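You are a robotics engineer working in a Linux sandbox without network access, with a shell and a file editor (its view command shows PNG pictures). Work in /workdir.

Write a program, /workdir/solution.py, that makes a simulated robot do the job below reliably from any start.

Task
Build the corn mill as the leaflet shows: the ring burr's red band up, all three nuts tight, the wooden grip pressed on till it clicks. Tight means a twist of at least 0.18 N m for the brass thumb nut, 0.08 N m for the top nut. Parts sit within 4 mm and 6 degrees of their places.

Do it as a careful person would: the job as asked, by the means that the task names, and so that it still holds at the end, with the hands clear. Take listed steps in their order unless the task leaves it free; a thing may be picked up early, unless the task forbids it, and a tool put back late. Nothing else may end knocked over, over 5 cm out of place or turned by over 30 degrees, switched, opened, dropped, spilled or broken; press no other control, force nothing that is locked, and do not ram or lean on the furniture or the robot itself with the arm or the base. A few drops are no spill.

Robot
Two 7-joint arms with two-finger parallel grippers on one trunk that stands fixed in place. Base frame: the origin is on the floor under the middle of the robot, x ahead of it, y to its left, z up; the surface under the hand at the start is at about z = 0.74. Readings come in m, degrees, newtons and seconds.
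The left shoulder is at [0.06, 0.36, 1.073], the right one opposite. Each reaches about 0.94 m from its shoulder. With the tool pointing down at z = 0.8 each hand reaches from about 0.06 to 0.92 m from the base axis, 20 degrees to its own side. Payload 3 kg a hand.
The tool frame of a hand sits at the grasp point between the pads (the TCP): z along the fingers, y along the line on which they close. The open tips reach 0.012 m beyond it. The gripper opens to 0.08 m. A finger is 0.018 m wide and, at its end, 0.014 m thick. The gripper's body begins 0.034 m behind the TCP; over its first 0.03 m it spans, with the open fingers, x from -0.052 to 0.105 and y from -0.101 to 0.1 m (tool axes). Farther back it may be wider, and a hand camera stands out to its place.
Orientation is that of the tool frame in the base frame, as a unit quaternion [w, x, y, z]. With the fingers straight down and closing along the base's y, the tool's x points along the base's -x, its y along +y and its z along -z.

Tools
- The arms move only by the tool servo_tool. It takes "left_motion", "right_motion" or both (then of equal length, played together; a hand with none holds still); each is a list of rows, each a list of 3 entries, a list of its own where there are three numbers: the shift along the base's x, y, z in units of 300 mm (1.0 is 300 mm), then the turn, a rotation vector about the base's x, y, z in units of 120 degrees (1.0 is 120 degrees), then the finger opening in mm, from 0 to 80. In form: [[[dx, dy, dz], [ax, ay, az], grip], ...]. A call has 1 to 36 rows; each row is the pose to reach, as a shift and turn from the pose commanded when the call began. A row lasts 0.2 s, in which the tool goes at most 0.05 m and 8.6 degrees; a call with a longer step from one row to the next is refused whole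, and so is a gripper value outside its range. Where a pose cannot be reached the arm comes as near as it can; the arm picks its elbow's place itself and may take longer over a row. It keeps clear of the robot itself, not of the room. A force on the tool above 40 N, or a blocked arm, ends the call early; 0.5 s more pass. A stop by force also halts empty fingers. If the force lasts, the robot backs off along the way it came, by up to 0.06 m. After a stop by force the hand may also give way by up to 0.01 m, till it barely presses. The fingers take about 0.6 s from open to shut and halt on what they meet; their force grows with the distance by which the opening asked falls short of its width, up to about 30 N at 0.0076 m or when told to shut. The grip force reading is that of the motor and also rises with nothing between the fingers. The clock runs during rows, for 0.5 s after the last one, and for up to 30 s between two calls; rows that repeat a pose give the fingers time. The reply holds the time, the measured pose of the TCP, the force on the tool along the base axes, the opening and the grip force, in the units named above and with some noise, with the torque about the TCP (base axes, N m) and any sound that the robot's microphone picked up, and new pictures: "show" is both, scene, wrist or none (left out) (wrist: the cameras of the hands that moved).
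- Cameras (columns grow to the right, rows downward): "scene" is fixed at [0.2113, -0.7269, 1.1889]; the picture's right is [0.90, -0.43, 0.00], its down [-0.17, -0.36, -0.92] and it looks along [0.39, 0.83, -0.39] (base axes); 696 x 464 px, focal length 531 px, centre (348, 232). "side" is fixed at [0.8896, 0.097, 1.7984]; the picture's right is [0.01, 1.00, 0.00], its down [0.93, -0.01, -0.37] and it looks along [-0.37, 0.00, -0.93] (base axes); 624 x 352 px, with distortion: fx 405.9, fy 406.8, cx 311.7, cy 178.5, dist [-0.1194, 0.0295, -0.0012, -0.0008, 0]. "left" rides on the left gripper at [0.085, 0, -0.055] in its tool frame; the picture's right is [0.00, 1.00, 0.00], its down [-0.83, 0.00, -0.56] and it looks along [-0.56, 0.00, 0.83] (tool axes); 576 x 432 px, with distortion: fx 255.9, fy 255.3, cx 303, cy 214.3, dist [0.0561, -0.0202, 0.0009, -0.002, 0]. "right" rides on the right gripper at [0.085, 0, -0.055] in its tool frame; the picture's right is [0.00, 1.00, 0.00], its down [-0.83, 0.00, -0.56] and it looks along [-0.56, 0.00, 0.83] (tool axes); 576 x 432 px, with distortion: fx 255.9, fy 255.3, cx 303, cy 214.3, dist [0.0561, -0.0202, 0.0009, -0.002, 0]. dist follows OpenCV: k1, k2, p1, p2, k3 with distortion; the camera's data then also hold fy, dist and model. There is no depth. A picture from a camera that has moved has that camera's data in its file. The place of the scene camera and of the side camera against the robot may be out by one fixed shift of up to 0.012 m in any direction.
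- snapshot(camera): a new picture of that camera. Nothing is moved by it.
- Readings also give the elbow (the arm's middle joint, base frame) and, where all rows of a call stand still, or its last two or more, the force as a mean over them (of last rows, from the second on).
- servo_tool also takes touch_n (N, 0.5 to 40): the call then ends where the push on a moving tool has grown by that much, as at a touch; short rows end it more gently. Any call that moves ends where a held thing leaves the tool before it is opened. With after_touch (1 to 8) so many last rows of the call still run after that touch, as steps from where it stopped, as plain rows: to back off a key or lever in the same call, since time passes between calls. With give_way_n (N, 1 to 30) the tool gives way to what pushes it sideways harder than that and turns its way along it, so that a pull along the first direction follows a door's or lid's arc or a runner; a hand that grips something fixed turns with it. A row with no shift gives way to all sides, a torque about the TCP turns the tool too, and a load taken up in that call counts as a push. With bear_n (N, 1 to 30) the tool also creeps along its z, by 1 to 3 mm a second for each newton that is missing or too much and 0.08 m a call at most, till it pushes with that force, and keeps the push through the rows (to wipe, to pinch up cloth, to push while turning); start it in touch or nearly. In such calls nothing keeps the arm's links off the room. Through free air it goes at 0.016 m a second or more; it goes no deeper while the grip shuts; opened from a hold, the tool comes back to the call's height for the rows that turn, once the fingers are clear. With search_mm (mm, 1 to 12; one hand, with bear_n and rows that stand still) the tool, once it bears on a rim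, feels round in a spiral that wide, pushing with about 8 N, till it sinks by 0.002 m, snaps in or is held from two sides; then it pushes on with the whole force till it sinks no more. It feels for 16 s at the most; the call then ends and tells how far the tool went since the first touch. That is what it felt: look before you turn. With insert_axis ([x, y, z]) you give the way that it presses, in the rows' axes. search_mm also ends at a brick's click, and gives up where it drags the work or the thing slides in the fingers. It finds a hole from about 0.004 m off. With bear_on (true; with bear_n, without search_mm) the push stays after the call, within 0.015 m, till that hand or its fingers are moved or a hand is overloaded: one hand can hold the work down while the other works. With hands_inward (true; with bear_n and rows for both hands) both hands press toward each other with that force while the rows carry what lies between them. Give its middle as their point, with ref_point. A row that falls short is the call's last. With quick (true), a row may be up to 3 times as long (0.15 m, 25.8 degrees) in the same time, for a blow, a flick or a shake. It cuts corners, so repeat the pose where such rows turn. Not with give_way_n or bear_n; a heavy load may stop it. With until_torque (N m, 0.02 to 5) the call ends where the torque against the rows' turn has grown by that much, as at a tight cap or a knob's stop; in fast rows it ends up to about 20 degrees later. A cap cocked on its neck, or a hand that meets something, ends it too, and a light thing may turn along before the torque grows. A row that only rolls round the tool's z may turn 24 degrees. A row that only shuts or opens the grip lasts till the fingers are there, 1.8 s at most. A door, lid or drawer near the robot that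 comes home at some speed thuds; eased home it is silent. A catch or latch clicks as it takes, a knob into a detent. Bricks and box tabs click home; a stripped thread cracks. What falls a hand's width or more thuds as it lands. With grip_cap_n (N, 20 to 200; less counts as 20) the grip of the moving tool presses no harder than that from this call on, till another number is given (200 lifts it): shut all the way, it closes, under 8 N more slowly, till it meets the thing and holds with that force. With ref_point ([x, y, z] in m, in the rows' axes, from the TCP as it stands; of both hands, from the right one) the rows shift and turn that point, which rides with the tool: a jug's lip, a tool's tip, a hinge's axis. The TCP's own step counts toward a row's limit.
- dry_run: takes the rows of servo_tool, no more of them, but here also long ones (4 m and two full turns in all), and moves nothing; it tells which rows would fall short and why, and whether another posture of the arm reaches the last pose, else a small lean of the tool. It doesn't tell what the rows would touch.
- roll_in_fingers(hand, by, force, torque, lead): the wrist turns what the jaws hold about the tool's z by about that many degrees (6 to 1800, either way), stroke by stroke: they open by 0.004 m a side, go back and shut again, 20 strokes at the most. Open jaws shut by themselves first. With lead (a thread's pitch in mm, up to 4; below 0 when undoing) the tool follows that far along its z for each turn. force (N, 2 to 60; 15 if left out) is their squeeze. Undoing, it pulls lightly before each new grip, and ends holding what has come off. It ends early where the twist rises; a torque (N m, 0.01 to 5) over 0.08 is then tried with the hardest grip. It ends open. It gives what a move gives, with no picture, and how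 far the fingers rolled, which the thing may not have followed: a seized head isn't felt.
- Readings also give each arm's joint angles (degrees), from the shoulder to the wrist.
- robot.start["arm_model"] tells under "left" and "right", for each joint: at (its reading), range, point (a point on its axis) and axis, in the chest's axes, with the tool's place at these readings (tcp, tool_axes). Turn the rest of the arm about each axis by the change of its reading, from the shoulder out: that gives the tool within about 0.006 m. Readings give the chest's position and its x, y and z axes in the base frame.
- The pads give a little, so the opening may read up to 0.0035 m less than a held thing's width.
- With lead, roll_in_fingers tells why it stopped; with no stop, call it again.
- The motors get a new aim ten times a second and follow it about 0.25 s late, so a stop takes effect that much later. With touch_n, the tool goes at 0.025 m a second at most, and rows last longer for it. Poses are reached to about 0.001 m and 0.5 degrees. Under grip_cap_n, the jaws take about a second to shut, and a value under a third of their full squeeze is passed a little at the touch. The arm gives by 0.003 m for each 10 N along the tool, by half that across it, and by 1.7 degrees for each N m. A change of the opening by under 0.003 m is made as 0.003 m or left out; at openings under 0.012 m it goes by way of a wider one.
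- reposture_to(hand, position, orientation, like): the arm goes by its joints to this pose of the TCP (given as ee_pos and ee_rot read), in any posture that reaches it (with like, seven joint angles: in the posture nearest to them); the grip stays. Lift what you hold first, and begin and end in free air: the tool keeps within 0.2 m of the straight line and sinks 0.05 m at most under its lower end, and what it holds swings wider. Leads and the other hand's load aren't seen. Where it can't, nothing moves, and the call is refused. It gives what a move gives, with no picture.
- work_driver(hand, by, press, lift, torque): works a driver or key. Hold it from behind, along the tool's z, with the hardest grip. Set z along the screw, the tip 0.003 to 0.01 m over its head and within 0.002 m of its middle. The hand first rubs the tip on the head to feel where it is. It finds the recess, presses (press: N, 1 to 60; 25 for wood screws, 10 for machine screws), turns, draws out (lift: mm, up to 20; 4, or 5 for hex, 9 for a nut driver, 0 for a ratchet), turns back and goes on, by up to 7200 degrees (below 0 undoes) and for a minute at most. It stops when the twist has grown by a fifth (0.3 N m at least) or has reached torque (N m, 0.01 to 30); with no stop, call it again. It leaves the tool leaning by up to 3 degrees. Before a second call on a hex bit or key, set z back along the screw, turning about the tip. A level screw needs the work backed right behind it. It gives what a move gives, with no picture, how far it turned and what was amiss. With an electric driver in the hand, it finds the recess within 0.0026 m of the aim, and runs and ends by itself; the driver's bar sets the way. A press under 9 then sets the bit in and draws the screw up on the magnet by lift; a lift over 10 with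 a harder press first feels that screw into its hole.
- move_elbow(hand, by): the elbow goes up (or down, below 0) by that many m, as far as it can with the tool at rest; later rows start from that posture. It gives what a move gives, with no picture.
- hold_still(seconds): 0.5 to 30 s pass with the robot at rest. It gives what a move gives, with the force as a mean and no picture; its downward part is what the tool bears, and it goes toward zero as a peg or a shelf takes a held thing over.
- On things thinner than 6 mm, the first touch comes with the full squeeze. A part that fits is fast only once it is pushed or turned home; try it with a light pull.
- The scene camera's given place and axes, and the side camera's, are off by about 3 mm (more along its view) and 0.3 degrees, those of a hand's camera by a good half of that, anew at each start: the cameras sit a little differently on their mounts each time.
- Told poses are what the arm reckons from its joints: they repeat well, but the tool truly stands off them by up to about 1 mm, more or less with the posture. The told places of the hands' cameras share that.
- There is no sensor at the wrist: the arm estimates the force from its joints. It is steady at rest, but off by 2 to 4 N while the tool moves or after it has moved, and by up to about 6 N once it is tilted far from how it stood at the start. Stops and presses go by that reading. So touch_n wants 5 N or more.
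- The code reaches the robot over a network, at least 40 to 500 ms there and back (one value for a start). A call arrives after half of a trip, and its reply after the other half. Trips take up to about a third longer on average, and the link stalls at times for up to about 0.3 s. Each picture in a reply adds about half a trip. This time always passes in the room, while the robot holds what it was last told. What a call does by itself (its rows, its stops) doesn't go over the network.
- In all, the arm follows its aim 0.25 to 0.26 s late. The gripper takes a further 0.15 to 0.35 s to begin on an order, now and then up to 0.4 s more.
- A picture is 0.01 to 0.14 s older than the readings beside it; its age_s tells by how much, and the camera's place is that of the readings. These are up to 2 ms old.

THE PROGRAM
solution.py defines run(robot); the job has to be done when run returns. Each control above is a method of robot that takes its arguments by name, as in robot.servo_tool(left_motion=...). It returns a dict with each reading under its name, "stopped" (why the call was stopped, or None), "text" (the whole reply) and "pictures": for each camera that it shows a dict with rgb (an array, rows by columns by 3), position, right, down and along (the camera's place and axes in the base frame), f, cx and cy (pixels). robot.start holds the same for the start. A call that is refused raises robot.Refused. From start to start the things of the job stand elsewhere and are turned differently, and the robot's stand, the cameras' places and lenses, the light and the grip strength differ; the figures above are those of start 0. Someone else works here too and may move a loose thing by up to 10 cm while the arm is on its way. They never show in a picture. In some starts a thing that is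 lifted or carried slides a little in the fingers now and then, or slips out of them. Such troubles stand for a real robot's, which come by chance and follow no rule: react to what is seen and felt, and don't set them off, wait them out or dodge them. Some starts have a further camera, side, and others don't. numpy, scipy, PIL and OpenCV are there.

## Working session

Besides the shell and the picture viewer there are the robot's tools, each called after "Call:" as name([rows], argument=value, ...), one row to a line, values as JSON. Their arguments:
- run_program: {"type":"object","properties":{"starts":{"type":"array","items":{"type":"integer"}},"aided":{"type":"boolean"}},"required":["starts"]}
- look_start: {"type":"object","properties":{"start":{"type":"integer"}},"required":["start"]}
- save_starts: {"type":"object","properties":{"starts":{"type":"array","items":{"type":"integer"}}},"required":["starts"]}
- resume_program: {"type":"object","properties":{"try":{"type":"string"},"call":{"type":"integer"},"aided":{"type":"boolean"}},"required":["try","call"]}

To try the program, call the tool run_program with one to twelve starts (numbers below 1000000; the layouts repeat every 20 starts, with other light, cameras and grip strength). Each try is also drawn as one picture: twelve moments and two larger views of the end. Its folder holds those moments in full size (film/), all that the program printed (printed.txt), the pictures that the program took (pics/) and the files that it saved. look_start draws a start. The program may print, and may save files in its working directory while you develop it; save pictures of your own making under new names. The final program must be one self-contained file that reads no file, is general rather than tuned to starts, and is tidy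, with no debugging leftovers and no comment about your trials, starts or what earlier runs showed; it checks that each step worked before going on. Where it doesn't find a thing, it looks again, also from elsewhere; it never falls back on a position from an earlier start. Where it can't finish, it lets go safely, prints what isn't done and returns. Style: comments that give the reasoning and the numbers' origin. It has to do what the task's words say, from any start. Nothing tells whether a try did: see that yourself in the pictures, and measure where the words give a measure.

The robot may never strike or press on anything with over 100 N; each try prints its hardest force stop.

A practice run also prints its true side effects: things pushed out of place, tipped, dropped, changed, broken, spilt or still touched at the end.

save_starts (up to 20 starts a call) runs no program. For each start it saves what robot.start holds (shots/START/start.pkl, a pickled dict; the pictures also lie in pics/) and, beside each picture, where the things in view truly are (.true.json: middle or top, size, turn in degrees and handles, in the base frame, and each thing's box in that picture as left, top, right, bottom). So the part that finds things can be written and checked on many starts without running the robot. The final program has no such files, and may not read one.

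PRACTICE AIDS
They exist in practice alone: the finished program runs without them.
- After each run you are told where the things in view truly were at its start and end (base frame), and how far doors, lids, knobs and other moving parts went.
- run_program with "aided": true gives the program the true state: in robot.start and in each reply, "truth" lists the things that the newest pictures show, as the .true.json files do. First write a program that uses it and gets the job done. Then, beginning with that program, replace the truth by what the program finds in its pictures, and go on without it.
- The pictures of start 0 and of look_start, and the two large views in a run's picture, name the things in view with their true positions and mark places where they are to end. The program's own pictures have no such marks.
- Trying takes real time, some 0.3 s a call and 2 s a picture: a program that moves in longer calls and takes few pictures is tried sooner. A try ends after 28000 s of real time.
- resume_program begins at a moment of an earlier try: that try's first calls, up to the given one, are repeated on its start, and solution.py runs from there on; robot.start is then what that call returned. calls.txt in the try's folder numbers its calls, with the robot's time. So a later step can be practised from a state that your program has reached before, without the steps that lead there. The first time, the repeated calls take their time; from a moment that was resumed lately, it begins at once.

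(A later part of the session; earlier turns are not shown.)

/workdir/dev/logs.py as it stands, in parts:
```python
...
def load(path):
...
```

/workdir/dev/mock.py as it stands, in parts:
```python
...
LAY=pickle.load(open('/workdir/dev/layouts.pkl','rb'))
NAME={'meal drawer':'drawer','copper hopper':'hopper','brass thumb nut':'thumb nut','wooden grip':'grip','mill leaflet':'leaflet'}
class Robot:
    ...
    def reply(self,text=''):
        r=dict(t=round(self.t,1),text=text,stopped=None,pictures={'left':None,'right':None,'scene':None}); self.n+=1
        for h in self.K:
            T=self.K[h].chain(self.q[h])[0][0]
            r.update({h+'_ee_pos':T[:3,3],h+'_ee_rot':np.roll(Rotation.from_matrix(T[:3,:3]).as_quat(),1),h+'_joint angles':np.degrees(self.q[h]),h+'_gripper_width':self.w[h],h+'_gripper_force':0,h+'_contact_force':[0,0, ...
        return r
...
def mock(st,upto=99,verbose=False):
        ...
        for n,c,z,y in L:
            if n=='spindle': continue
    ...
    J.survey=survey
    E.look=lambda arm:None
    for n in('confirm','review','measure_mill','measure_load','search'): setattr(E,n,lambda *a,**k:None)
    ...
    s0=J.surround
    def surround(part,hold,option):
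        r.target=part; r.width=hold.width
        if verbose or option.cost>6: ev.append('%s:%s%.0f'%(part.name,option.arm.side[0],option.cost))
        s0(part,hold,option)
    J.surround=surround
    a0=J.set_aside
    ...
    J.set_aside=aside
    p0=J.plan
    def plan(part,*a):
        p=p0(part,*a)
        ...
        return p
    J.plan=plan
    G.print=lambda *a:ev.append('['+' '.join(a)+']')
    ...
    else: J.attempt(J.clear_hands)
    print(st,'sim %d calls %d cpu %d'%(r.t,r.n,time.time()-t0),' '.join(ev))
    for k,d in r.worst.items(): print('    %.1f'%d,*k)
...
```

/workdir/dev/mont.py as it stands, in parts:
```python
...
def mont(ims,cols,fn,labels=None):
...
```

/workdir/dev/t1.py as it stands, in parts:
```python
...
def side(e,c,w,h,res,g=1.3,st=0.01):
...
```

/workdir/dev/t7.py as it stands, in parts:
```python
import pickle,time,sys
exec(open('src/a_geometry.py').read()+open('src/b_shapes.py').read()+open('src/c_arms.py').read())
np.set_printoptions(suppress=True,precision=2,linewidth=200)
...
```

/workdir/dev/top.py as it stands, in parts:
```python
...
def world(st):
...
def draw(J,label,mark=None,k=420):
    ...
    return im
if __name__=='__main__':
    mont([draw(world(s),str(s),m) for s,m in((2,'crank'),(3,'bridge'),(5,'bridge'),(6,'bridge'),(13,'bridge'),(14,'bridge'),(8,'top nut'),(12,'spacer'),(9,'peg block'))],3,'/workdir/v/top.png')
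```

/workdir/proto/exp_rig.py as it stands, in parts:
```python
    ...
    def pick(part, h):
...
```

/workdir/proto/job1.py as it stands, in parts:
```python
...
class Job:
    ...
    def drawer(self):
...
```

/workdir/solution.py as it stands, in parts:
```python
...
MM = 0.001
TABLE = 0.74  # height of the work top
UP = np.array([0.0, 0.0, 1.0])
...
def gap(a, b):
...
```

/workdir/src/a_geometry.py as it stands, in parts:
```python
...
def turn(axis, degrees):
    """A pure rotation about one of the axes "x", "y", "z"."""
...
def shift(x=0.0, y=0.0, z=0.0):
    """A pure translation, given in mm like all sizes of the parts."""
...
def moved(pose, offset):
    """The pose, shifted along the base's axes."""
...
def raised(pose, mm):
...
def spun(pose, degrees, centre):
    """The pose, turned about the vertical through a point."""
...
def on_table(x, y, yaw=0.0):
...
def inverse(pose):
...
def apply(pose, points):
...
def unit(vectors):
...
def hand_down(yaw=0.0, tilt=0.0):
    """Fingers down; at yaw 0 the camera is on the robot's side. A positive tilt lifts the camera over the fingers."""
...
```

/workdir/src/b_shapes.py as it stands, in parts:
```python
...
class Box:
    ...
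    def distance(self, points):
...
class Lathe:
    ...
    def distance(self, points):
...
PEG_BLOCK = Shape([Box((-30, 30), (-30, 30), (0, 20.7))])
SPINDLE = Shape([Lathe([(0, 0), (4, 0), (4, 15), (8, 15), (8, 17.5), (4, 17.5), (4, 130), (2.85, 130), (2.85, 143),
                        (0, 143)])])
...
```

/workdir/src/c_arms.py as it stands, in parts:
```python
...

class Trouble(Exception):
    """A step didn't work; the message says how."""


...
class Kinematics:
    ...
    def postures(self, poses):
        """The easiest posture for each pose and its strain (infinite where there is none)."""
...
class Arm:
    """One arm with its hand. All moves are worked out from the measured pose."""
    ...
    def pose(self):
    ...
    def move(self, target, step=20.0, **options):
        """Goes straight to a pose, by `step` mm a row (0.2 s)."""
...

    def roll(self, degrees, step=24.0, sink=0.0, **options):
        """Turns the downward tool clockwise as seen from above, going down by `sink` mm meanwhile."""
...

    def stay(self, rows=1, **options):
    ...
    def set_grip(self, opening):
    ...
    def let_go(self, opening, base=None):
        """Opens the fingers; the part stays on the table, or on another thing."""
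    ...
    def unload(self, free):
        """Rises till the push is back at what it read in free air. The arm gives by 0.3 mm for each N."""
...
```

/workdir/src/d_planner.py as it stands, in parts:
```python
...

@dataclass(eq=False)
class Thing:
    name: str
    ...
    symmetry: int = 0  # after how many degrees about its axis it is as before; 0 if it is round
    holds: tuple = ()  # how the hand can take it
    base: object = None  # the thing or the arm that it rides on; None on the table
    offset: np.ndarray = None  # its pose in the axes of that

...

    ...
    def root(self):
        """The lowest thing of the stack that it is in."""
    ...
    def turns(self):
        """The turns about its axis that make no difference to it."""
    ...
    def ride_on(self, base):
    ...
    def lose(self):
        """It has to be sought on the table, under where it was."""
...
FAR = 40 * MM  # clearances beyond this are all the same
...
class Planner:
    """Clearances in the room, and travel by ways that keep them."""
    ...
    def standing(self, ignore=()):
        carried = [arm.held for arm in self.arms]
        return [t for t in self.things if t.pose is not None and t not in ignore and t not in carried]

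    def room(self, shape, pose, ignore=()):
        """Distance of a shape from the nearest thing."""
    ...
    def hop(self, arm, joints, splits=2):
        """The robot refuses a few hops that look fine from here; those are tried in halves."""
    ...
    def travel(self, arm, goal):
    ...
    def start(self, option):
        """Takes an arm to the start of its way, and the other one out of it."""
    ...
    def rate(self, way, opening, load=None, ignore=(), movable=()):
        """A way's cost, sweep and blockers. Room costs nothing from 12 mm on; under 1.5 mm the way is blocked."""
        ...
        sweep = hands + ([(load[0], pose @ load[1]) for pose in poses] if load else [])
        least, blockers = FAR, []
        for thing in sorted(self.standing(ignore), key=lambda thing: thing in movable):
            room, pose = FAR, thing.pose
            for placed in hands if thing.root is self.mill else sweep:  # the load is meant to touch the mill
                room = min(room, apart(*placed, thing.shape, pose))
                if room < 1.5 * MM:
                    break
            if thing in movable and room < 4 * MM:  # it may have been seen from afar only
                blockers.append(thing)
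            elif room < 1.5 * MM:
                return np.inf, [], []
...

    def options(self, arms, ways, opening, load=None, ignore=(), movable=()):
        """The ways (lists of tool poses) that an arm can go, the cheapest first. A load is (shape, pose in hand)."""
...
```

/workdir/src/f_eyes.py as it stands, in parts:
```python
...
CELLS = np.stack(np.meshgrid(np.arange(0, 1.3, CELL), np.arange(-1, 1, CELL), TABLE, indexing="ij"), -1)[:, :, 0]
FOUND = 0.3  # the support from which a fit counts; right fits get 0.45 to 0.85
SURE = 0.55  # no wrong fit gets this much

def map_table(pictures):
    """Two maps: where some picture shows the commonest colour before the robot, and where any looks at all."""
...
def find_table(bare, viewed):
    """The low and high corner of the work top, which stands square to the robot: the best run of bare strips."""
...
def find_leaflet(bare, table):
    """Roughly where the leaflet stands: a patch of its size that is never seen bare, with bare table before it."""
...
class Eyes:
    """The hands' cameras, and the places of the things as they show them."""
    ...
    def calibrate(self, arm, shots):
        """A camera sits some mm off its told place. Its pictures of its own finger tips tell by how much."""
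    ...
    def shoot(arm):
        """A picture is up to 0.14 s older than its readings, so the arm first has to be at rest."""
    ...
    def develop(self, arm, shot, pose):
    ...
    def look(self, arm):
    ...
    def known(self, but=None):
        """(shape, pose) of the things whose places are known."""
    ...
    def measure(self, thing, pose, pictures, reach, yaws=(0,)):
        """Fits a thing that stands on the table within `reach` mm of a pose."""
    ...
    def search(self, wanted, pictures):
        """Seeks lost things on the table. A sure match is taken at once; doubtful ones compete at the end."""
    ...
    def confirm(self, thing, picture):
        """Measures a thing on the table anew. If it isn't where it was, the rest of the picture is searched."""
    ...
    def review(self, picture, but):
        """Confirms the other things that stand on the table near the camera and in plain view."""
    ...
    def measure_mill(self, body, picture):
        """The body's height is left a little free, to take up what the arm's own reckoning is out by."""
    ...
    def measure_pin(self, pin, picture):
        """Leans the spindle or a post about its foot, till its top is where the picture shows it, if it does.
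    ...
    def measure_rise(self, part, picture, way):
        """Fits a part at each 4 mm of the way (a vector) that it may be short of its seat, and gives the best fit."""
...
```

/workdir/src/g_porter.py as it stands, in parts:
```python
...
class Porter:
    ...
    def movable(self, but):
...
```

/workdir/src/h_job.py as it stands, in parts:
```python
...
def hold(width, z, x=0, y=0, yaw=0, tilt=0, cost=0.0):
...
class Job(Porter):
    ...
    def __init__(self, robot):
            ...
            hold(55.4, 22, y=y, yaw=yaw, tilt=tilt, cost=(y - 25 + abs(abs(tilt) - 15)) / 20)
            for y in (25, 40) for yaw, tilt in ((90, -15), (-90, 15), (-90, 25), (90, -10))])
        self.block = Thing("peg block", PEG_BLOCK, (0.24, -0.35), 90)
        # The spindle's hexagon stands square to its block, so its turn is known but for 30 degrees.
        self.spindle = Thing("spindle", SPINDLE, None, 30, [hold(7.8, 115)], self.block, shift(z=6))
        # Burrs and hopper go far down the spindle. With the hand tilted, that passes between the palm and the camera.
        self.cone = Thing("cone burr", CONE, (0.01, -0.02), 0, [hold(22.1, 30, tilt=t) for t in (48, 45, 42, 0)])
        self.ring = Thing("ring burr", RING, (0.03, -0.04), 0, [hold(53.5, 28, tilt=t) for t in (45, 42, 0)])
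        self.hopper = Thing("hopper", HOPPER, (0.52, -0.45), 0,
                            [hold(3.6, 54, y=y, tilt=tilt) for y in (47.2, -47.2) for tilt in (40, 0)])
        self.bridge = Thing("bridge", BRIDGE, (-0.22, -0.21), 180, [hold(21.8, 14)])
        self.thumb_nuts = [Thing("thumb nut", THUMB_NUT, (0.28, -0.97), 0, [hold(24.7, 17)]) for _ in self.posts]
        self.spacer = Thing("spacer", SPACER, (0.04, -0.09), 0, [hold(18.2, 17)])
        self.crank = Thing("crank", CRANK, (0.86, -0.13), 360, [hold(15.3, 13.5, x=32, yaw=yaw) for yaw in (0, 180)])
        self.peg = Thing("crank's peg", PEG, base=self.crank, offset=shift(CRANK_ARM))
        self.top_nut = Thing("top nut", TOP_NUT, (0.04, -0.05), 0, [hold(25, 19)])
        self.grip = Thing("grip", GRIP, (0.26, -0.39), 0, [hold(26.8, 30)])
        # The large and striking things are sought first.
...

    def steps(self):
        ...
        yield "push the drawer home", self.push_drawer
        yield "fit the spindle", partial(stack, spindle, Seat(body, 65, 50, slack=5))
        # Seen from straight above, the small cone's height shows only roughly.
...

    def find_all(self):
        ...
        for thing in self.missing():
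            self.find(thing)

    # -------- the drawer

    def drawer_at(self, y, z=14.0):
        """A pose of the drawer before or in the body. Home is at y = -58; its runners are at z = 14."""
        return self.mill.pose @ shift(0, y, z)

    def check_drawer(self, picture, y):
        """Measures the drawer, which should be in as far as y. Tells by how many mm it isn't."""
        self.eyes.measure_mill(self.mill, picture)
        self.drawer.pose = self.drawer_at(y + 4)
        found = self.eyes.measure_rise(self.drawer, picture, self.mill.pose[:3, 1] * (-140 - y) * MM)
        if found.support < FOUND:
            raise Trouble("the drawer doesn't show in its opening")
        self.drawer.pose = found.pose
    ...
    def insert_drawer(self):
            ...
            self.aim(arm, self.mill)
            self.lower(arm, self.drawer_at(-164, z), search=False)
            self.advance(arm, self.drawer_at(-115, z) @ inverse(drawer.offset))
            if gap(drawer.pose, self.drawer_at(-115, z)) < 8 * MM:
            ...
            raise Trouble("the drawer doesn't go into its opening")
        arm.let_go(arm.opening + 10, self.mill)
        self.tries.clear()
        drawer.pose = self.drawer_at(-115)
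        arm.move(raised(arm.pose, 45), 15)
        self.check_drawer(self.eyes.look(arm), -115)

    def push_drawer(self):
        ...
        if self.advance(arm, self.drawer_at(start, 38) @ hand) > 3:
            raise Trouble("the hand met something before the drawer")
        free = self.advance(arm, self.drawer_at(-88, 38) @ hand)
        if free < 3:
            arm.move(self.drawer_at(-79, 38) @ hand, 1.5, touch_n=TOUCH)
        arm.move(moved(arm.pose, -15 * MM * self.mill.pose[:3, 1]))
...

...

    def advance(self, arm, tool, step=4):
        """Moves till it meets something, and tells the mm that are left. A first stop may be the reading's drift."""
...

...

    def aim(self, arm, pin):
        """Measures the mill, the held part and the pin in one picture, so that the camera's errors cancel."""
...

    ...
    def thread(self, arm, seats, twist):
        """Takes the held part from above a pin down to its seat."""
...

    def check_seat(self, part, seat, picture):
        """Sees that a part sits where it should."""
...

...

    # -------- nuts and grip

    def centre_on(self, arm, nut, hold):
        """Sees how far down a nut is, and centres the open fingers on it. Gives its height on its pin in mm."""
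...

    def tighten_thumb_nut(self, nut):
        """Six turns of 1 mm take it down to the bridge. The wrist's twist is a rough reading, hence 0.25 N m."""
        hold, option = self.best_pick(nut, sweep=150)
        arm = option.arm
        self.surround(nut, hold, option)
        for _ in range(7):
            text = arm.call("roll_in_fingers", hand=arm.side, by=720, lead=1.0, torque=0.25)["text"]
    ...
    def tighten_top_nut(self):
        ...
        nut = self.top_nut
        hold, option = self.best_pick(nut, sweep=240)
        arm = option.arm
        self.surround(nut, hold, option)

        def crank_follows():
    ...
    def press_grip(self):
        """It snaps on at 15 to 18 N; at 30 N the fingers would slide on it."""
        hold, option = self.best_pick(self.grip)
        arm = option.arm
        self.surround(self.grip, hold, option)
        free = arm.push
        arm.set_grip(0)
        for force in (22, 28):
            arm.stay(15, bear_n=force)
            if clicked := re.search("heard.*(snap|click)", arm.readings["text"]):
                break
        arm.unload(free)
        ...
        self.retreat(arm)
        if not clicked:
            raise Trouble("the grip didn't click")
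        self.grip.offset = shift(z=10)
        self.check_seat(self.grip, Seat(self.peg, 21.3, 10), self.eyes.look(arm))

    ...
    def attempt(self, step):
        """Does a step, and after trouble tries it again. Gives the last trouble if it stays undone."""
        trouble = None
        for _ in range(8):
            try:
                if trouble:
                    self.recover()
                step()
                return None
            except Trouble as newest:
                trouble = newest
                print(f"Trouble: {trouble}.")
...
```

View /workdir/v/top.png

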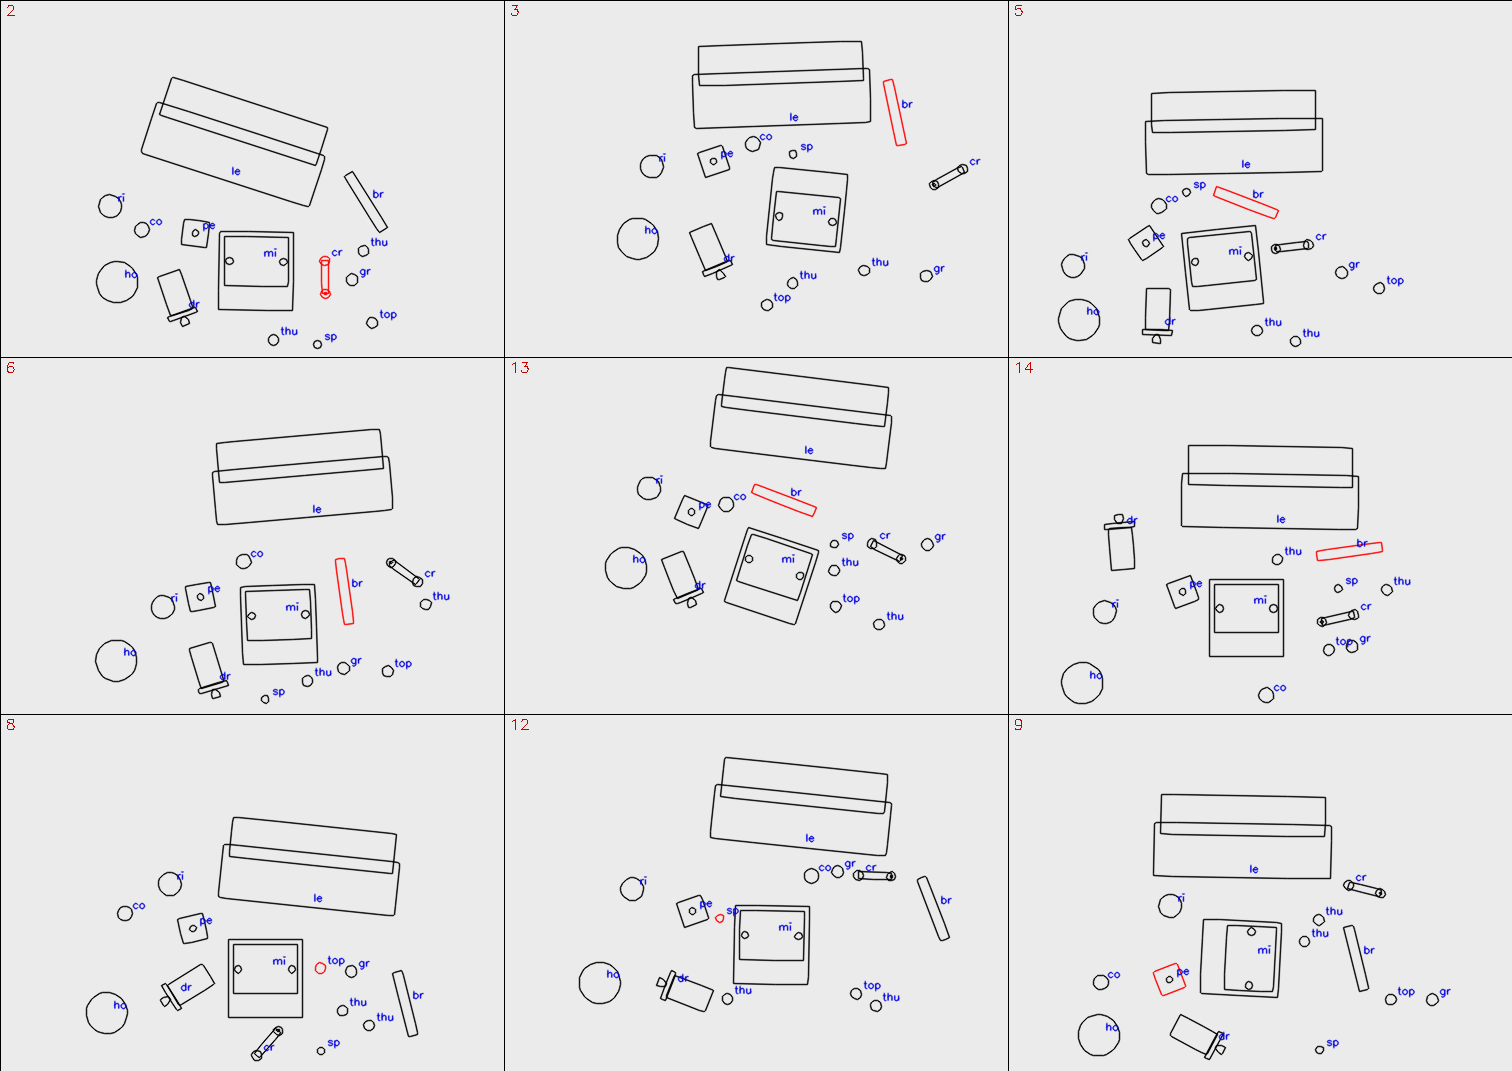

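```bash
cd /workdir/dev; cat > cover.py <<'E'
from top import *
import collections
ORDER=['drawer','spindle','cone burr','ring burr','hopper','bridge','thumb nut','spacer','crank','top nut','grip']
def build(J,upto):
    b=J.mill; S={'drawer':(b,shift(0,-58,14)),'spindle':(b,shift(z=50)),'cone burr':(b,shift(z=68)),'ring burr':(b,shift(z=67)),'hopper':(b,shift(z=87)),'bridge':(b,shift(z=138)),'spacer':(b,shift(z=150)),'crank':(b,shift(z=170)),'top nut':(b,shift(z=180))}
    for t in J.things:
        if t.name in ORDER and ORDER.index(t.name)<ORDER.index(upto):
            t.base,t.offset=S[t.name] if t.name in S else (b,shift(64 if t is J.thumb_nuts[0] else -64,0,150))
def scatter(J,part,rng,r=0.1,margin=15):
    p0=part.pose
    for _ in range(500):
        a=rng.uniform(0,6.283); d=rng.uniform(0.03,r); T=spun(moved(p0,[d*np.cos(a),d*np.sin(a),0]),rng.uniform(-180,180),p0[:3,3]+[d*np.cos(a),d*np.sin(a),0])
        pts=apply(T,part.shape.outline)
        if J.planner.room(part.shape,T,[part])>margin*MM and (pts[:,:2]>J.eyes.table[0]+0.03).all() and apply(inverse(J.leaflet.pose),pts)[:,1].max()<0.12: part.pose=T; return
    part.pose=p0
def ok(J,part,holds):
    for h in holds:
        ways=[[raised(t,HOVER),raised(t,NEAR),t] for t in (part.pose@tw@h.tool for tw in part.turns)]
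        if J.planner.options(J.arms,ways,h.width+14,ignore=[part],movable=J.movable(part)): return True
    return False
def stats(name,sets,n=4,show=True):
    c=collections.Counter(); bad=[]
    for st in range(20):
        rng=np.random.default_rng(st)
        for k in range(n):
            J=world(st); build(J,name); part=next(t for t in J.things if t.name==name)
            if k: scatter(J,part,rng)
            lv=next((l for l,hs in sets.items() if ok(J,part,hs or part.holds)),'none'); c[lv]+=1
            if lv=='none': bad.append(draw(J,'%d.%d'%(st,k),name,300))
    print(name,dict(c),flush=True); return bad
if __name__=='__main__':
    bad=[]
    if sys.argv[1]=='a':
        bad+=stats('bridge',{'std':None,'mid':[hold(21.8,14,x=x) for x in(32,-32)],'end':[hold(21.8,14,x=x) for x in(68,-68)],'endtilt':[hold(21.8,16.5,x=x,tilt=t) for x in(68,-68) for t in(-20,25,50)],
          'press':[hold(16,24,x=x,yaw=90) for x in(0,50,-50)],'presstilt':[hold(16,26,x=x,yaw=90,tilt=t) for x in(0,50,-50) for t in(-20,25,50)]},8)
        bad+=stats('crank',{'std':None,'peg':[hold(6,23,x=78,yaw=y) for y in range(0,360,30)],'pegtilt':[hold(6,25.5,x=78,yaw=y,tilt=t) for y in range(0,360,30) for t in(-20,25,50)]},8)
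        bad+=stats('drawer',{'std':None,'wall':[hold(4,30,x=x,y=50,yaw=y,tilt=t) for x in(-26,26) for y in(90,-90) for t in(0,25)],'end':[hold(4,30,y=96,yaw=y,tilt=t) for y in(0,180) for t in(0,25,-20)]},6)
    else:
        for nm,w,z in(('top nut',25,19),('spacer',18,17),('grip',27,30),('thumb nut',25,17)):
            bad+=stats(nm,{'std':None,'t-20':[hold(w,z,tilt=-20)],'t25':[hold(w,z,tilt=25)],'t50':[hold(w,z,tilt=50)]},5)
        for nm in('cone burr','ring burr','hopper'): bad+=stats(nm,{'std':None},4)
    if bad: mont(bad[:20],4,'/workdir/v/bad_%s.png'%sys.argv[1])
E
(timeout 570 python cover.py a > /tmp/m1.txt 2>&1 &  timeout 570 python cover.py b > /tmp/m2.txt 2>&1; wait); cat /tmp/m1.txt /tmp/m2.txt
```

```text
bridge {'std': 130, 'press': 6, 'end': 9, 'mid': 11, 'none': 1, 'endtilt': 3}
crank {'std': 146, 'peg': 13, 'pegtilt': 1}
drawer {'std': 117, 'wall': 3}
top nut {'std': 97, 't-20': 3}
spacer {'std': 98, 't-20': 2}
grip {'std': 98, 't-20': 1, 'none': 1}
thumb nut {'std': 97, 't-20': 3}
cone burr {'std': 80}
```

```bash
cd /workdir; python - <<'E'
def sub(f,a,b):
    s=open(f).read(); assert s.count(a)==1,(f,a,s.count(a)); open(f,'w').write(s.replace(a,b))
f='src/d_planner.py'
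sub(f,'''    holds: tuple = ()  # how the hand can take it
''','''    holds: tuple = ()  # how the hand can take it
    slides: tuple = ()  # how the hand can slide it over the table, where it can't take it
''')
sub(f,'''        carried = [arm.held for arm in self.arms]
        return [t for t in self.things if t.pose is not None and t not in ignore and t not in carried]
''','''        ignore = [*ignore, *(arm.held for arm in self.arms)]
        return [t for t in self.things if t.pose is not None and t not in ignore and t.root not in ignore]
''')
sub(f,'''        least, blockers = FAR, []
        for thing in sorted(self.standing(ignore), key=lambda thing: thing in movable):
            room, pose = FAR, thing.pose
            for placed in hands if thing.root is self.mill else sweep:  # the load is meant to touch the mill
''','''        fitting = load and (way[-1] @ load[1])[2, 3] > TABLE + 3 * MM  # then the load is meant to touch the mill
        least, blockers = FAR, []
        for thing in sorted(self.standing(ignore), key=lambda thing: thing.root in movable):
            room, pose = FAR, thing.pose
            for placed in hands if fitting and thing.root is self.mill else sweep:
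''')
sub(f,'''            if thing in movable and room < 4 * MM:  # it may have been seen from afar only
                blockers.append(thing)
''','''            if thing.root in movable and room < 4 * MM:  # it may have been seen from afar only
                blockers.append(thing.root)
''')
f='src/c_arms.py'
sub(f,'''    def roll(self, degrees''','''    def advance(self, target, step=4.0):
        """Moves till it meets something, and tells the mm that are left. A first stop may be the reading's drift."""
        if self.move(target, step, touch_n=TOUCH) and gap(self.pose, target) > 3 * MM:
            self.move(moved(self.pose, 1.5 * MM * unit(self.pose[:3, 3] - target[:3, 3])))
            self.move(target, step, touch_n=TOUCH)
        return gap(self.pose, target) / MM

    def lower(self, goal, searches=2):
        """Lowers the held part to a pose. Where it lands on a rim, the hand feels round for the hole."""
        part, free = self.held, self.push
        for left in range(searches, -1, -1):
            self.advance(goal @ inverse(part.offset), 3)
            if part.pose[2, 3] - goal[2, 3] < 3.5 * MM:
                return True
            if left:
                self.stay(3, bear_n=9, search_mm=4, insert_axis=[0, 0, -1])
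                self.unload(free)
                goal = moved(part.pose, UP * min(0, goal[2, 3] - part.pose[2, 3]))
        return False

    def roll(self, degrees''')
sub(f,'''class Trouble(Exception):''','''TOUCH = 6  # N; the force reading is off by up to 4 N while the arm moves


class Trouble(Exception):''')
E
cat > src/g_porter.py <<'E'


# ---------------------------------------------------------------- finding, taking and putting down loose parts

@dataclass(eq=False)
class Hold:
    """A way to take a part."""
    width: float  # what the opening then reads, mm
    tool: np.ndarray  # the tool's pose in the part's axes
    cost: float = 0.0


@dataclass
class Plan:
    cost: float
    hold: Hold
    pick: Option
    place: Option = None


HOVER, NEAR = 60, 28  # mm over the hold: from where the hand looks at a part before it takes it


def cheapest(plans):
    return min(plans, key=lambda plan: plan.cost, default=None)


class Porter:
    def __init__(self, robot, things, mill):
        readings = dict(robot.start)
        self.robot, self.things, self.mill = robot, things, mill
        self.arms = [Arm(robot, side, readings) for side in ("left", "right")]
        self.eyes = Eyes(robot, self.arms, things)
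        self.planner = Planner(self.arms, things, mill)
        self.tries = Counter()  # (arm, hold): how often that was begun and came to nothing

    # -------- looking

    def survey(self, leaflet, wall):
        """Each hand looks at its half of the table twice, from well above the leaflet's top (0.27 m)."""
        views = {arm: [] for arm in self.arms}
        for x, y, z, tilt in ((0.45, 0.28, 1.18, 40), (0.56, 0.22, 1.20, 15)):  # the camera's place
            for arm, sign in zip(self.arms, (1, -1)):
                arm.set_grip(80)
                tool = moved(hand_down(0, tilt), [x, y * sign, z]) @ shift(*-self.eyes.mounts[arm][:3, 3] / MM)
                self.planner.hop(arm, arm.kinematics.postures([tool])[0][0])
            for arm in self.arms:
                views[arm].append((self.eyes.shoot(arm), arm.pose))
        for arm in self.arms:
            self.eyes.calibrate(arm, [self.robot.start["pictures"][arm.side]] + [shot for shot, _ in views[arm]])
        pictures = [self.eyes.develop(arm, *view) for arm in self.arms for view in views[arm]]
        bare, viewed = map_table(pictures)
        self.eyes.table = find_table(bare, viewed)
        wall.pose = on_table(self.eyes.table[1, 0], 0)
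        leaflet.pose = self.eyes.measure(leaflet, find_leaflet(bare, self.eyes.table), pictures, 9, (-1.5, 0, 1.5)).pose
        wall.lost = leaflet.lost = False
        self.eyes.search(self.missing(), pictures)

    def missing(self):
        return [thing for thing in self.things if thing.lost and thing.tint]

    def view(self, point, distance, tilts=(30, 10)):
        """A picture of a point, from a side that a hand gets to well; None if there is none."""
        ahead = apply(self.eyes.mounts[self.arms[0]], np.array([0, 0, distance]))
        hands = [hand_down(yaw, tilt) for yaw in range(0, 360, 45) for tilt in tilts]
        options = self.planner.options(self.arms, [[moved(hand, point - apply(hand, ahead))] for hand in hands], 80)
        if not options:
            return None
        best = min(options, key=lambda option: option.cost + 2 * self.tries["view", option.number])
        self.tries["view", best.number] += 1
        self.planner.start(best)
        best.arm.set_grip(80)
        return self.eyes.look(best.arm)

    def find(self, thing):
        """Looks for a lost thing where it was last, and then all over the table."""
        low, high = self.eyes.table
        places = [np.array([x, y, TABLE]) for x in (low[0] + 0.18, high[0] - 0.25)
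                  for y in np.linspace(low[1] + 0.15, high[1] - 0.15, 4)]
        if thing.pose is not None:
            last = np.r_[thing.pose[:2, 3], TABLE]
            places = [last] + sorted(places, key=lambda place: np.linalg.norm(place - last))
        for place in places:
            picture = self.view(place, 0.36) if thing.lost else None
            if picture:
                self.eyes.search(self.missing(), [picture])
        if thing.lost:
            raise Trouble(f"the {thing.name} is nowhere to be seen")

    def locate(self, part, picture):
        """Measures a part and what it stands on."""
        if part.root is self.mill:
            self.eyes.measure_mill(self.mill, picture)
        else:
            self.eyes.confirm(part.root, picture)
        if part.base and part.shape is SPINDLE and not part.root.lost:
            self.eyes.measure_pin(part, picture)

    # -------- choosing an arm, a hold and a way

    def movable(self, *but):
        """The things on the table that a hand can move out of the way."""
        roots = [thing.root for thing in self.planner.standing() if thing.holds]
        return [root for root in roots if not root.lost and root not in [self.mill, *(thing.root for thing in but)]]

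    def picks(self, part, hold, arms, onward=lambda tool: [], waiting=(), load=None):
        """Plans to get down to a part. `onward` gives the poses that the hand has to go on to from there."""
        tools = [part.pose @ twist @ hold.tool for twist in part.turns]
        ways = [[raised(tool, HOVER), raised(tool, NEAR), tool, *onward(tool)] for tool in tools]
        options = self.planner.options(arms, ways, hold.width + 14, load, [part], self.movable(part, *waiting))
        return [Plan(option.cost + hold.cost + 2 * self.tries[option.arm, hold], hold, option) for option in options]

    def plan_carry(self, part, way, twists):
        """The best arm and hold to pick a part up and to take it along a way, twisted about its axis as suits."""
        plans = []
        for hold in sorted(part.holds, key=lambda hold: hold.cost):
            if plans and cheapest(plans).cost < hold.cost + 1.5:
                break
            ways = [[pose @ twist @ hold.tool for pose in way] for twist in twists]
            places = self.planner.options(self.arms, ways, hold.width + 8, (part.shape, inverse(hold.tool)), [part],
                                          self.movable(part))
            for plan in self.picks(part, hold, {place.arm for place in places}) if places else ():
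                place = next(place for place in places if place.arm is plan.pick.arm)
                plans.append(Plan(plan.cost + place.cost, hold, plan.pick, place))
        return cheapest(plans)

    def plan_slide(self, part, spots, waiting=()):
        """The best way to slide a part straight to one of some spots, which are given best first."""
        holds = [hold for hold in part.slides if self.picks(part, hold, self.arms, waiting=waiting)]
        middle, plans = apply(part.pose, part.shape.middle), []
        for spot in spots if holds else ():
            offset = np.r_[spot - middle[:2], 0]
            path = [moved(part.pose, share * offset) for share in np.linspace(0, 1, 12)]
            if min(self.planner.room(part.shape, pose, [part, *self.movable()]) for pose in path) > 3 * MM:
                plans += [plan for hold in holds for plan in self.picks(
                    part, hold, self.arms, lambda tool: [moved(tool, offset)], waiting, (part.shape, inverse(hold.tool)))]
            if plans and (cheapest(plans).cost < 10 or len(plans) > 40):
                break
        return cheapest(plans)

    def free_spots(self, part, keep_clear):
        """Places on the table for a part's middle, the best first: roomy, near, and well within both arms' reach."""
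        low, high = self.eyes.table
        points = CELLS[::4, ::4].reshape(-1, 3) + UP * 20 * MM
        placed = [(thing.shape, thing.pose) for thing in self.planner.standing([part])] + list(keep_clear)
        room = np.min([shape.distance(apply(inverse(pose), points)) for shape, pose in placed]
                      + [*(points[:, :2] - low).T, *(high - points[:, :2]).T], 0) - part.shape.radius
        cost = (0.15 * np.linalg.norm(points - part.pose[:3, 3], axis=1) - np.minimum(room, 0.09)
                + 0.3 * np.maximum(0, np.linalg.norm((points[:, :2] - [0.55, 0]) * [2, 1], axis=1) - 0.3))
        spots = []
        for point in points[np.argsort(cost)][room[np.argsort(cost)] > 10 * MM, :2]:
            if all(np.linalg.norm(point - spot) > 50 * MM for spot in spots):
                spots.append(point)
        return spots

    # -------- handling

    def surround(self, part, plan):
        """Takes the open fingers down to a part, and looks twice on the way: someone may have moved things."""
        arm, hold = plan.pick.arm, plan.hold
        self.tries[arm, hold] += 1
        part.pose = planned = part.pose @ part.turns[plan.pick.number]
        arm.set_grip(hold.width + 14)
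        self.planner.start(plan.pick)
        for height in (NEAR, 0):
            picture = self.eyes.look(arm)
            self.locate(part, picture)
            self.eyes.review(picture, part.root)
            if part.root.lost or gap(part.pose, planned) > 10 * MM:
                self.tries[arm, hold] -= 1
                raise Trouble(f"the {part.name} isn't where it was")
            tool = part.pose @ hold.tool
            if self.planner.rate([arm.pose, tool], hold.width + 13, ignore=[part])[0] == np.inf:
                raise Trouble(f"there is no room beside the {part.name}")
            if arm.advance(raised(tool, height), 5) > 4:
                raise Trouble(f"the hand met something on its way to the {part.name}")
        arm.move(tool)

    def pinch(self, part, plan):
        """Shuts the fingers on a part; their opening tells whether they got it."""
        arm = plan.pick.arm
        self.surround(part, plan)
        arm.set_grip(0)
        if abs(arm.opening - plan.hold.width) > 3.5:
            arm.set_grip(plan.hold.width + 14)
            part.root.lost = part.root is not self.mill
            raise Trouble(f"the fingers didn't get the {part.name}")
        return arm

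    def take(self, part, plan, lift=HOVER):
        """Lifts a part. A look before that tells how it sits in the fingers, as its height is still known."""
        arm = self.pinch(part, plan)
        if part.base is None:
            found = self.eyes.measure(part, part.pose, [self.eyes.look(arm)], 4)
            part.pose = found.pose if found.support > FOUND else part.pose
        part.ride_on(arm)
        arm.held = part
        arm.move(raised(arm.pose, lift), 15)
        return arm

    def slide(self, part, plan):
        arm = self.pinch(part, plan)
        offset = plan.pick.way[-1][:3, 3] - plan.pick.way[-2][:3, 3]
        arm.move(moved(arm.pose, offset), 8)
        part.pose = moved(part.pose, offset)
        arm.set_grip(plan.hold.width + 14)
        arm.move(raised(arm.pose, HOVER))
        self.eyes.confirm(part, self.eyes.look(arm))

    def put_down(self, arm, keep_clear=()):
        """Sets the held part down on a free spot, or back into its stand."""
        part, opening = arm.held, arm.opening + 8
        centred = shift(*-part.shape.middle[:2] / MM)
        choices = [[part.stand.pose @ shift(z=6) @ twist for twist in part.turns]] if part.stand else (
            [on_table(*spot, yaw) @ centred for yaw in range(0, 360, 30)] for spot in self.free_spots(part, keep_clear))
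        for poses in choices:
            ways = [[raised(pose, height) @ inverse(part.offset) for height in (HOVER, 0)] for pose in poses]
            options = self.planner.options([arm], ways, opening, None if part.stand else (part.shape, part.offset))
            if options:
                pose = poses[options[0].number]
                self.planner.start(options[0])
                if not arm.lower(raised(pose, -1), 2 if part.stand else 0):
                    raise Trouble(f"the {part.name} can't be put down there")
                arm.let_go(opening, part.stand)
                part.pose = pose
                arm.move(raised(arm.pose, HOVER))
                self.locate(part, self.eyes.look(arm))
                return
        raise Trouble(f"there is no place to put the {part.name} down")

    def set_aside(self, part, keep_clear=(), waiting=()):
        """Moves a part to a roomy spot. `waiting` are the parts for whose sake that is done."""
        lift = cheapest(plan for hold in part.holds for plan in self.picks(part, hold, self.arms, waiting=waiting))
        plan = lift or self.plan_slide(part, self.free_spots(part, keep_clear), waiting)
        if plan is None:
            raise Trouble(f"no hand gets at the {part.name}")
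        self.clear(plan.pick.blockers, [*keep_clear, *plan.pick.sweep], [*waiting, part])
        if lift:
            self.put_down(self.take(part, plan), keep_clear)
        else:
            self.slide(part, plan)

    def clear(self, blockers, keep_clear, waiting):
        for blocker in dict.fromkeys(blockers):
            self.set_aside(blocker, keep_clear, waiting)

    def fetch(self, part, way, twists):
        """Brings a part to the start of a way, after clearing that. Gives the arm and the part's twist on the way."""
        for _ in range(5):
            self.find(part.root)
            plan = self.plan_carry(part, way, twists)
            if plan is None:  # it can't be held as needed where it stands
                self.set_aside(part if part.root is self.mill else part.root)
            elif blockers := plan.pick.blockers + plan.place.blockers:
                self.clear(blockers[:1], plan.pick.sweep + plan.place.sweep, [])
            else:
                arm = self.take(part, plan, self.lift_for(part))
                self.planner.travel(arm, plan.place.joints)
                return arm, twists[plan.place.number]
        raise Trouble(f"no hand can fit the {part.name}")

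    def recover(self):
        """After trouble the hands rise clear, and what they hold goes back on the table."""
        for arm in self.arms:
            if not arm.held and arm.grip == 0:
                arm.set_grip(arm.opening + 14)
            low = (ABOVE_MILL - (arm.held or arm).pose[2, 3]) / MM
            if low > 0:
                arm.move(raised(arm.pose, low), touch_n=15)
            if arm.held:
                self.put_down(arm)
E
python - <<'E'
def sub(f,a,b):
    s=open(f).read(); assert s.count(a)==1,(f,a,s.count(a)); open(f,'w').write(s.replace(a,b))
f='/workdir/src/g_porter.py'
sub(f,'def take(self, part, plan, lift=HOVER):','def take(self, part, plan):')
sub(f,'''        part.ride_on(arm)
        arm.held = part
        arm.move(raised(arm.pose, lift), 15)
''','''        lift = max(HOVER, (ABOVE_MILL - part.pose[2, 3]) / MM if part.root is self.mill else 0)
        part.ride_on(arm)
        arm.held = part
        arm.move(raised(arm.pose, lift), 15)
''')
sub(f,'self.take(part, plan, self.lift_for(part))','self.take(part, plan)')
sub(f,'''before it takes it
''','''before it takes it
ABOVE_MILL = TABLE + 215 * MM  # the spindle's top is at 193 mm
''')
f='/workdir/src/h_job.py'
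s=open(f).read()
a=s.index('    def advance(self'); b=s.index('    def aim(self')
s=s[:a]+s[b:]
s=s.replace('self.advance(arm, ','arm.advance(').replace('self.lower(arm, ','arm.lower(').replace(', search=False)',', searches=0)')
open(f,'w').write(s)
sub(f,'''@dataclass
class Seat:''','''def round_holds(width, z):
    """For a small round part. Right beside the mill or the leaflet, the hand has to lean away from that."""
    return [hold(width, z), hold(width, z, tilt=-20, cost=4)]


def presses(top, xs=(0,), y=0, yaws=(90,)):
    """The shut finger tips aim 2.5 mm under a part's top, which presses with 5 to 10 N: enough to slide it."""
    return [hold(0, top - 2.5 + reach, x, y, yaw, tilt, cost=abs(x) / 25 + abs(tilt) / 10)
            for x in xs for yaw in yaws for tilt, reach in ((0, 12), (-20, 14.3), (30, 14.9))]


@dataclass
class Seat:''')
sub(f,'''            for y in (25, 40) for yaw, tilt in ((90, -15), (-90, 15), (-90, 25), (90, -10))])
        self.block = Thing("peg block", PEG_BLOCK, (0.24, -0.35), 90)
''','''            for y in (25, 40) for yaw, tilt in ((90, -15), (-90, 15), (-90, 25), (90, -10))],
            presses(36, y=-3, yaws=(0, 180)))
        self.block = Thing("peg block", PEG_BLOCK, (0.24, -0.35), 90, slides=[hold(7.8, 121)])  # by the spindle
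        self.block_home = None
''')
sub(f,'[hold(7.8, 115)], self.block, shift(z=6))','[hold(7.8, 115)], base=self.block, offset=shift(z=6))')
sub(f,'''180, [hold(21.8, 14)])''','''180,
                            [hold(21.8, 14, x, cost=abs(x) / 8) for x in (0, 32, -32)], presses(12, (0, 50, -50)))''')
sub(f,'[hold(24.7, 17)]','round_holds(24.7, 17)')
sub(f,'[hold(18.2, 17)]','round_holds(18.2, 17)')
sub(f,'[hold(25, 19)]','round_holds(25, 19)')
sub(f,'[hold(26.8, 30)]','round_holds(26.8, 30)')
sub(f,'''[hold(15.3, 13.5, x=32, yaw=yaw) for yaw in (0, 180)])''','''[hold(15.3, 13.5, x=32, yaw=yaw) for yaw in (0, 180)],
                           presses(10, (32,), yaws=(90, -90)))''')
sub(f,'''        yield "fit the spindle"''','''        yield "put the peg block back", self.return_block
        yield "fit the spindle"''')
sub(f,'''            self.find(thing)

''','''            self.find(thing)
        self.block_home = self.block.pose

    def return_block(self):
        """If the block had to make way for the drawer, it goes back while the spindle still gives a hold."""
        for _ in range(3):
            self.find(self.block)
            if self.block not in self.slid or gap(self.block.pose, self.block_home) < 25 * MM:
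                return
            if plan := self.plan_slide(self.block, [self.block_home[:2, 3]]):
                self.clear(plan.pick.blockers, plan.pick.sweep, [self.block])
                self.slide(self.block, plan)
        raise Trouble("the peg block isn't back in its place")

''')
# the drawer
sub(f,'''        arm.let_go(arm.opening + 10, self.mill)
        self.tries.clear()
        drawer.pose = self.drawer_at(-115)
        arm.move(raised(arm.pose, 45), 15)
        self.check_drawer(self.eyes.look(arm), -115)
''','''        arm.let_go(arm.opening + 10, self.mill)
        drawer.pose = self.drawer_at(-115)
        arm.move(raised(arm.pose, 45), 15)
''')
sub(f,'''            raise Trouble("the hand met something before the drawer")
        free = arm.advance(self.drawer_at(-88, 38) @ hand)
        if free < 3:
''','''            arm.move(self.drawer_at(start, 90) @ hand)
            self.check_drawer(self.eyes.look(arm), -115)
            raise Trouble("the hand met something before the drawer")
        if arm.advance(self.drawer_at(-88, 38) @ hand) < 3:  # the last mm go slowly, so that it comes home gently
''')
a=open(f).read(); i=a.index('    def check_seat'); j=a.index('    # -------- nuts and grip')
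a=a[:i]+'''    def check_seat(self, arm, part, seat):
        """Sees that a part sits where it should: from where the hand is, and in doubt from other sides."""
        fits = []
        for count in range(3):
            picture = self.view(part.pose[:3, 3], 0.2, (10, -10)) if count else self.eyes.look(arm)
            if picture:
                self.eyes.measure_mill(self.mill, picture)
                self.eyes.measure_pin(self.spindle, picture)
                fits.append(self.eyes.measure_rise(part, picture, UP * (seat.entry - seat.height) * MM))
                if fits[-1].support > SEATED and fits[-1].pose[2, 3] - part.pose[2, 3] < seat.slack * MM:
                    return
        found = max(fits, key=support_of)
        if found.support < FOUND:
            part.lose()
            raise Trouble(f"the {part.name} doesn't show on the mill")
        part.pose = found.pose
        raise Trouble(f"the {part.name} hangs over its seat")

    @staticmethod
    def retreat(arm):
        arm.move(raised(arm.pose, max(45, (ABOVE_MILL - arm.pose[2, 3]) / MM)), 15)

    def stack(self, part, seat, *before):
        """Fits a part onto a pin; `before` is another pin that it has to pass first."""
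        seats = [*before, seat]
        way = [each.pin.pose @ shift(z=z) for each in seats for z in (each.entry + 4, each.height + each.short)]
        arm, twist = self.fetch(part, [raised(way[0], 21), *way], part.turns)
        opening = arm.opening + 8
        with suppress(Slip):  # what slips out over its pin may well land on its seat
            self.thread(arm, seats, twist)
        arm.held = None
        arm.set_grip(opening)
        part.base, part.offset, part.lost = seat.pin, shift(z=seat.height), False
        if part is self.bridge:
            part.offset = part.offset @ twist
        if part is self.crank:
            part.offset = part.offset @ turn("y", 4)  # it droops till its end lies on the thumb nut
        self.retreat(arm)
        self.check_seat(arm, part, seat)

'''+a[j:]
open(f,'w').write(a)
sub(f,'''    def centre_on(''','''    def reach(self, part, sweep=0):
        """Takes upright open fingers round a part on the mill, with room to roll clockwise by so many degrees."""
        plan = cheapest(self.picks(part, part.holds[0], self.arms,
                                   lambda tool: [tool @ turn("z", roll) for roll in range(30, sweep + 1, 30)]))
        if plan is None:
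            raise Trouble(f"no hand gets at the {part.name} on the mill")
        self.surround(part, plan)
        return plan.pick.arm, plan.hold

    def centre_on(''')
sub(f,'''        hold, option = self.best_pick(nut, sweep=150)
        arm = option.arm
        self.surround(nut, hold, option)
''','''        arm, hold = self.reach(nut, 150)
''')
sub(f,'''        hold, option = self.best_pick(nut, sweep=240)
        arm = option.arm
        self.surround(nut, hold, option)
''','''        arm, hold = self.reach(nut, 240)
''')
sub(f,'''        hold, option = self.best_pick(self.grip)
        arm = option.arm
        self.surround(self.grip, hold, option)
        free = arm.push
''','''        arm, hold = self.reach(self.grip)
        free, arm.clicked = arm.push, False
''')
sub(f,'''            if clicked := re.search("heard.*(snap|click)", arm.readings["text"]):
''','''            if arm.clicked:
''')
sub(f,'if not clicked:','if not arm.clicked:')
sub(f,'self.check_seat(self.grip, Seat(self.peg, 21.3, 10), self.eyes.look(arm))','self.check_seat(arm, self.grip, Seat(self.peg, 21.3, 10))')
sub(f,'''        trouble = None
        for _ in range(8):
            try:
                if trouble:
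                    self.recover()
''','''        trouble = None
        self.tries.clear()
        for _ in range(8):
            try:
                if trouble:
                    self.recover()
                    if self.mill.pose is not None:
                        self.find(self.mill)
''')
f='/workdir/src/g_porter.py'
sub(f,'''came to nothing
''','''came to nothing
        self.slid = set()  # the things that a hand has slid over the table
''')
sub(f,'''        part.pose = moved(part.pose, offset)
''','''        part.pose = moved(part.pose, offset)
        self.slid.add(part)
''')
sub('/workdir/src/f_eyes.py','''SURE = 0.55''','''SEATED = 0.4  # a part that sits askew on its seat still gets about 0.3
SURE = 0.55''')
f='/workdir/dev/mock.py'
sub(f,'''    def surround(part,hold,option):
        r.target=part; r.width=hold.width
        if verbose or option.cost>6: ev.append('%s:%s%.0f'%(part.name,option.arm.side[0],option.cost))
        s0(part,hold,option)
''','''    def surround(part,plan):
        r.target=part; r.width=plan.hold.width; option=plan.pick
        if verbose or option.cost>6 or plan.hold.cost>=3: ev.append('%s:%s%.0f+%.0f'%(part.name,option.arm.side[0],option.cost,plan.hold.cost))
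        s0(part,plan)
    l0=J.slide
    def slide(part,plan): p=part.pose; l0(part,plan); ev.append('SLID %s %.0f'%(part.name,gap(p,part.pose)/MM))
    J.slide=slide
''')
sub(f,'p0=J.plan\n','p0=J.plan_carry\n'); sub(f,'J.plan=plan','J.plan_carry=plan')
sub(f,"' '.join(ev))","' '.join(ev)[:700])")
E
cd dev; (timeout 570 python mock.py 2 3 5 6 9 0 19 > /tmp/m1.txt 2>&1 &  timeout 570 python mock.py 8 10 12 13 14 16 > /tmp/m2.txt 2>&1; wait); cat /tmp/m1.txt /tmp/m2.txt | cut -c1-700
```

```text
Traceback (most recent call last):
  File "/workdir/dev/mock.py", line 101, in <module>
    for st in map(int,sys.argv[1:]): mock(st)
                                     ~~~~^^^^
  File "/workdir/dev/mock.py", line 94, in mock
    if J.attempt(step): ev.append('FAILED '+name); break
       ~~~~~~~~~^^^^^^
  File "/workdir/src/h_job.py", line 379, in attempt
    step()
    ~~~~^^
  File "/workdir/src/h_job.py", line 250, in stack
    self.check_seat(arm, part, seat)
    ~~~~~~~~~~~~~~~^^^^^^^^^^^^^^^^^
  File "/workdir/src/h_job.py", line 223, in check_seat
    found = max(fits, key=support_of)
ValueError: max() iterable argument is empty
Traceback (most recent call last):
  File "/workdir/dev/mock.py", line 101, in <module>
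    for st in map(int,sys.argv[1:]): mock(st)
                                     ~~~~^^^^
  File "/workdir/dev/mock.py", line 94, in mock
    if J.attempt(step): ev.append('FAILED '+name); break
       ~~~~~~~~~^^^^^^
  File "/workdir/src/h_job.py", line 379, in attempt
    step()
    ~~~~^^
  File "/workdir/src/h_job.py", line 250, in stack
    self.check_seat(arm, part, seat)
    ~~~~~~~~~~~~~~~^^^^^^^^^^^^^^^^^
  File "/workdir/src/h_job.py", line 223, in check_seat
    found = max(fits, key=support_of)
ValueError: max() iterable argument is empty
```

```bash
cd /workdir; sed -i 's/self.set_aside(part if part.root is self.mill else part.root)/self.set_aside(part)/' src/g_porter.py; sed -i 's/E.look=lambda arm:None/E.look=lambda arm:1/' dev/mock.py
cd dev; (timeout 570 python mock.py 2 3 5 6 9 0 19 > /tmp/m1.txt 2>&1 &  timeout 570 python mock.py 8 10 12 13 14 16 > /tmp/m2.txt 2>&1; wait); cat /tmp/m1.txt /tmp/m2.txt | cut -c1-700
```

```text
2 sim 527 calls 309 cpu 58 >drawer:16 ASIDE:thumb nut NOPLAN:crank ASIDE:crank SLID crank 183
3 sim 488 calls 291 cpu 57 >drawer:15 ASIDE:spacer bridge:r0+4
5 sim 466 calls 281 cpu 57 NOPLAN:bridge ASIDE:bridge SLID bridge 335
6 sim 479 calls 288 cpu 54 NOPLAN:bridge ASIDE:bridge SLID bridge 53
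9 sim 509 calls 301 cpu 48 >drawer:30 ASIDE:peg block SLID peg block 216 SLID peg block 216
0 sim 443 calls 270 cpu 59 
19 sim 477 calls 287 cpu 59 >drawer:16 ASIDE:thumb nut
8 sim 486 calls 291 cpu 64 >drawer:17 ASIDE:crank [Trouble: no free way for the right arm.] top nut:l1+4
10 sim 460 calls 280 cpu 55 ASIDE:hopper
12 sim 530 calls 311 cpu 57 NOPLAN:cone burr ASIDE:cone burr spacer:l0+4 NOPLAN:crank ASIDE:crank SLID crank 108
13 sim 464 calls 282 cpu 72 >ring burr:6 NOPLAN:bridge ASIDE:bridge SLID bridge 56 bridge:r2+4
14 sim 472 calls 284 cpu 63 NOPLAN:bridge ASIDE:bridge SLID bridge 201
16 sim 485 calls 290 cpu 58 >drawer:16 ASIDE:crank
```

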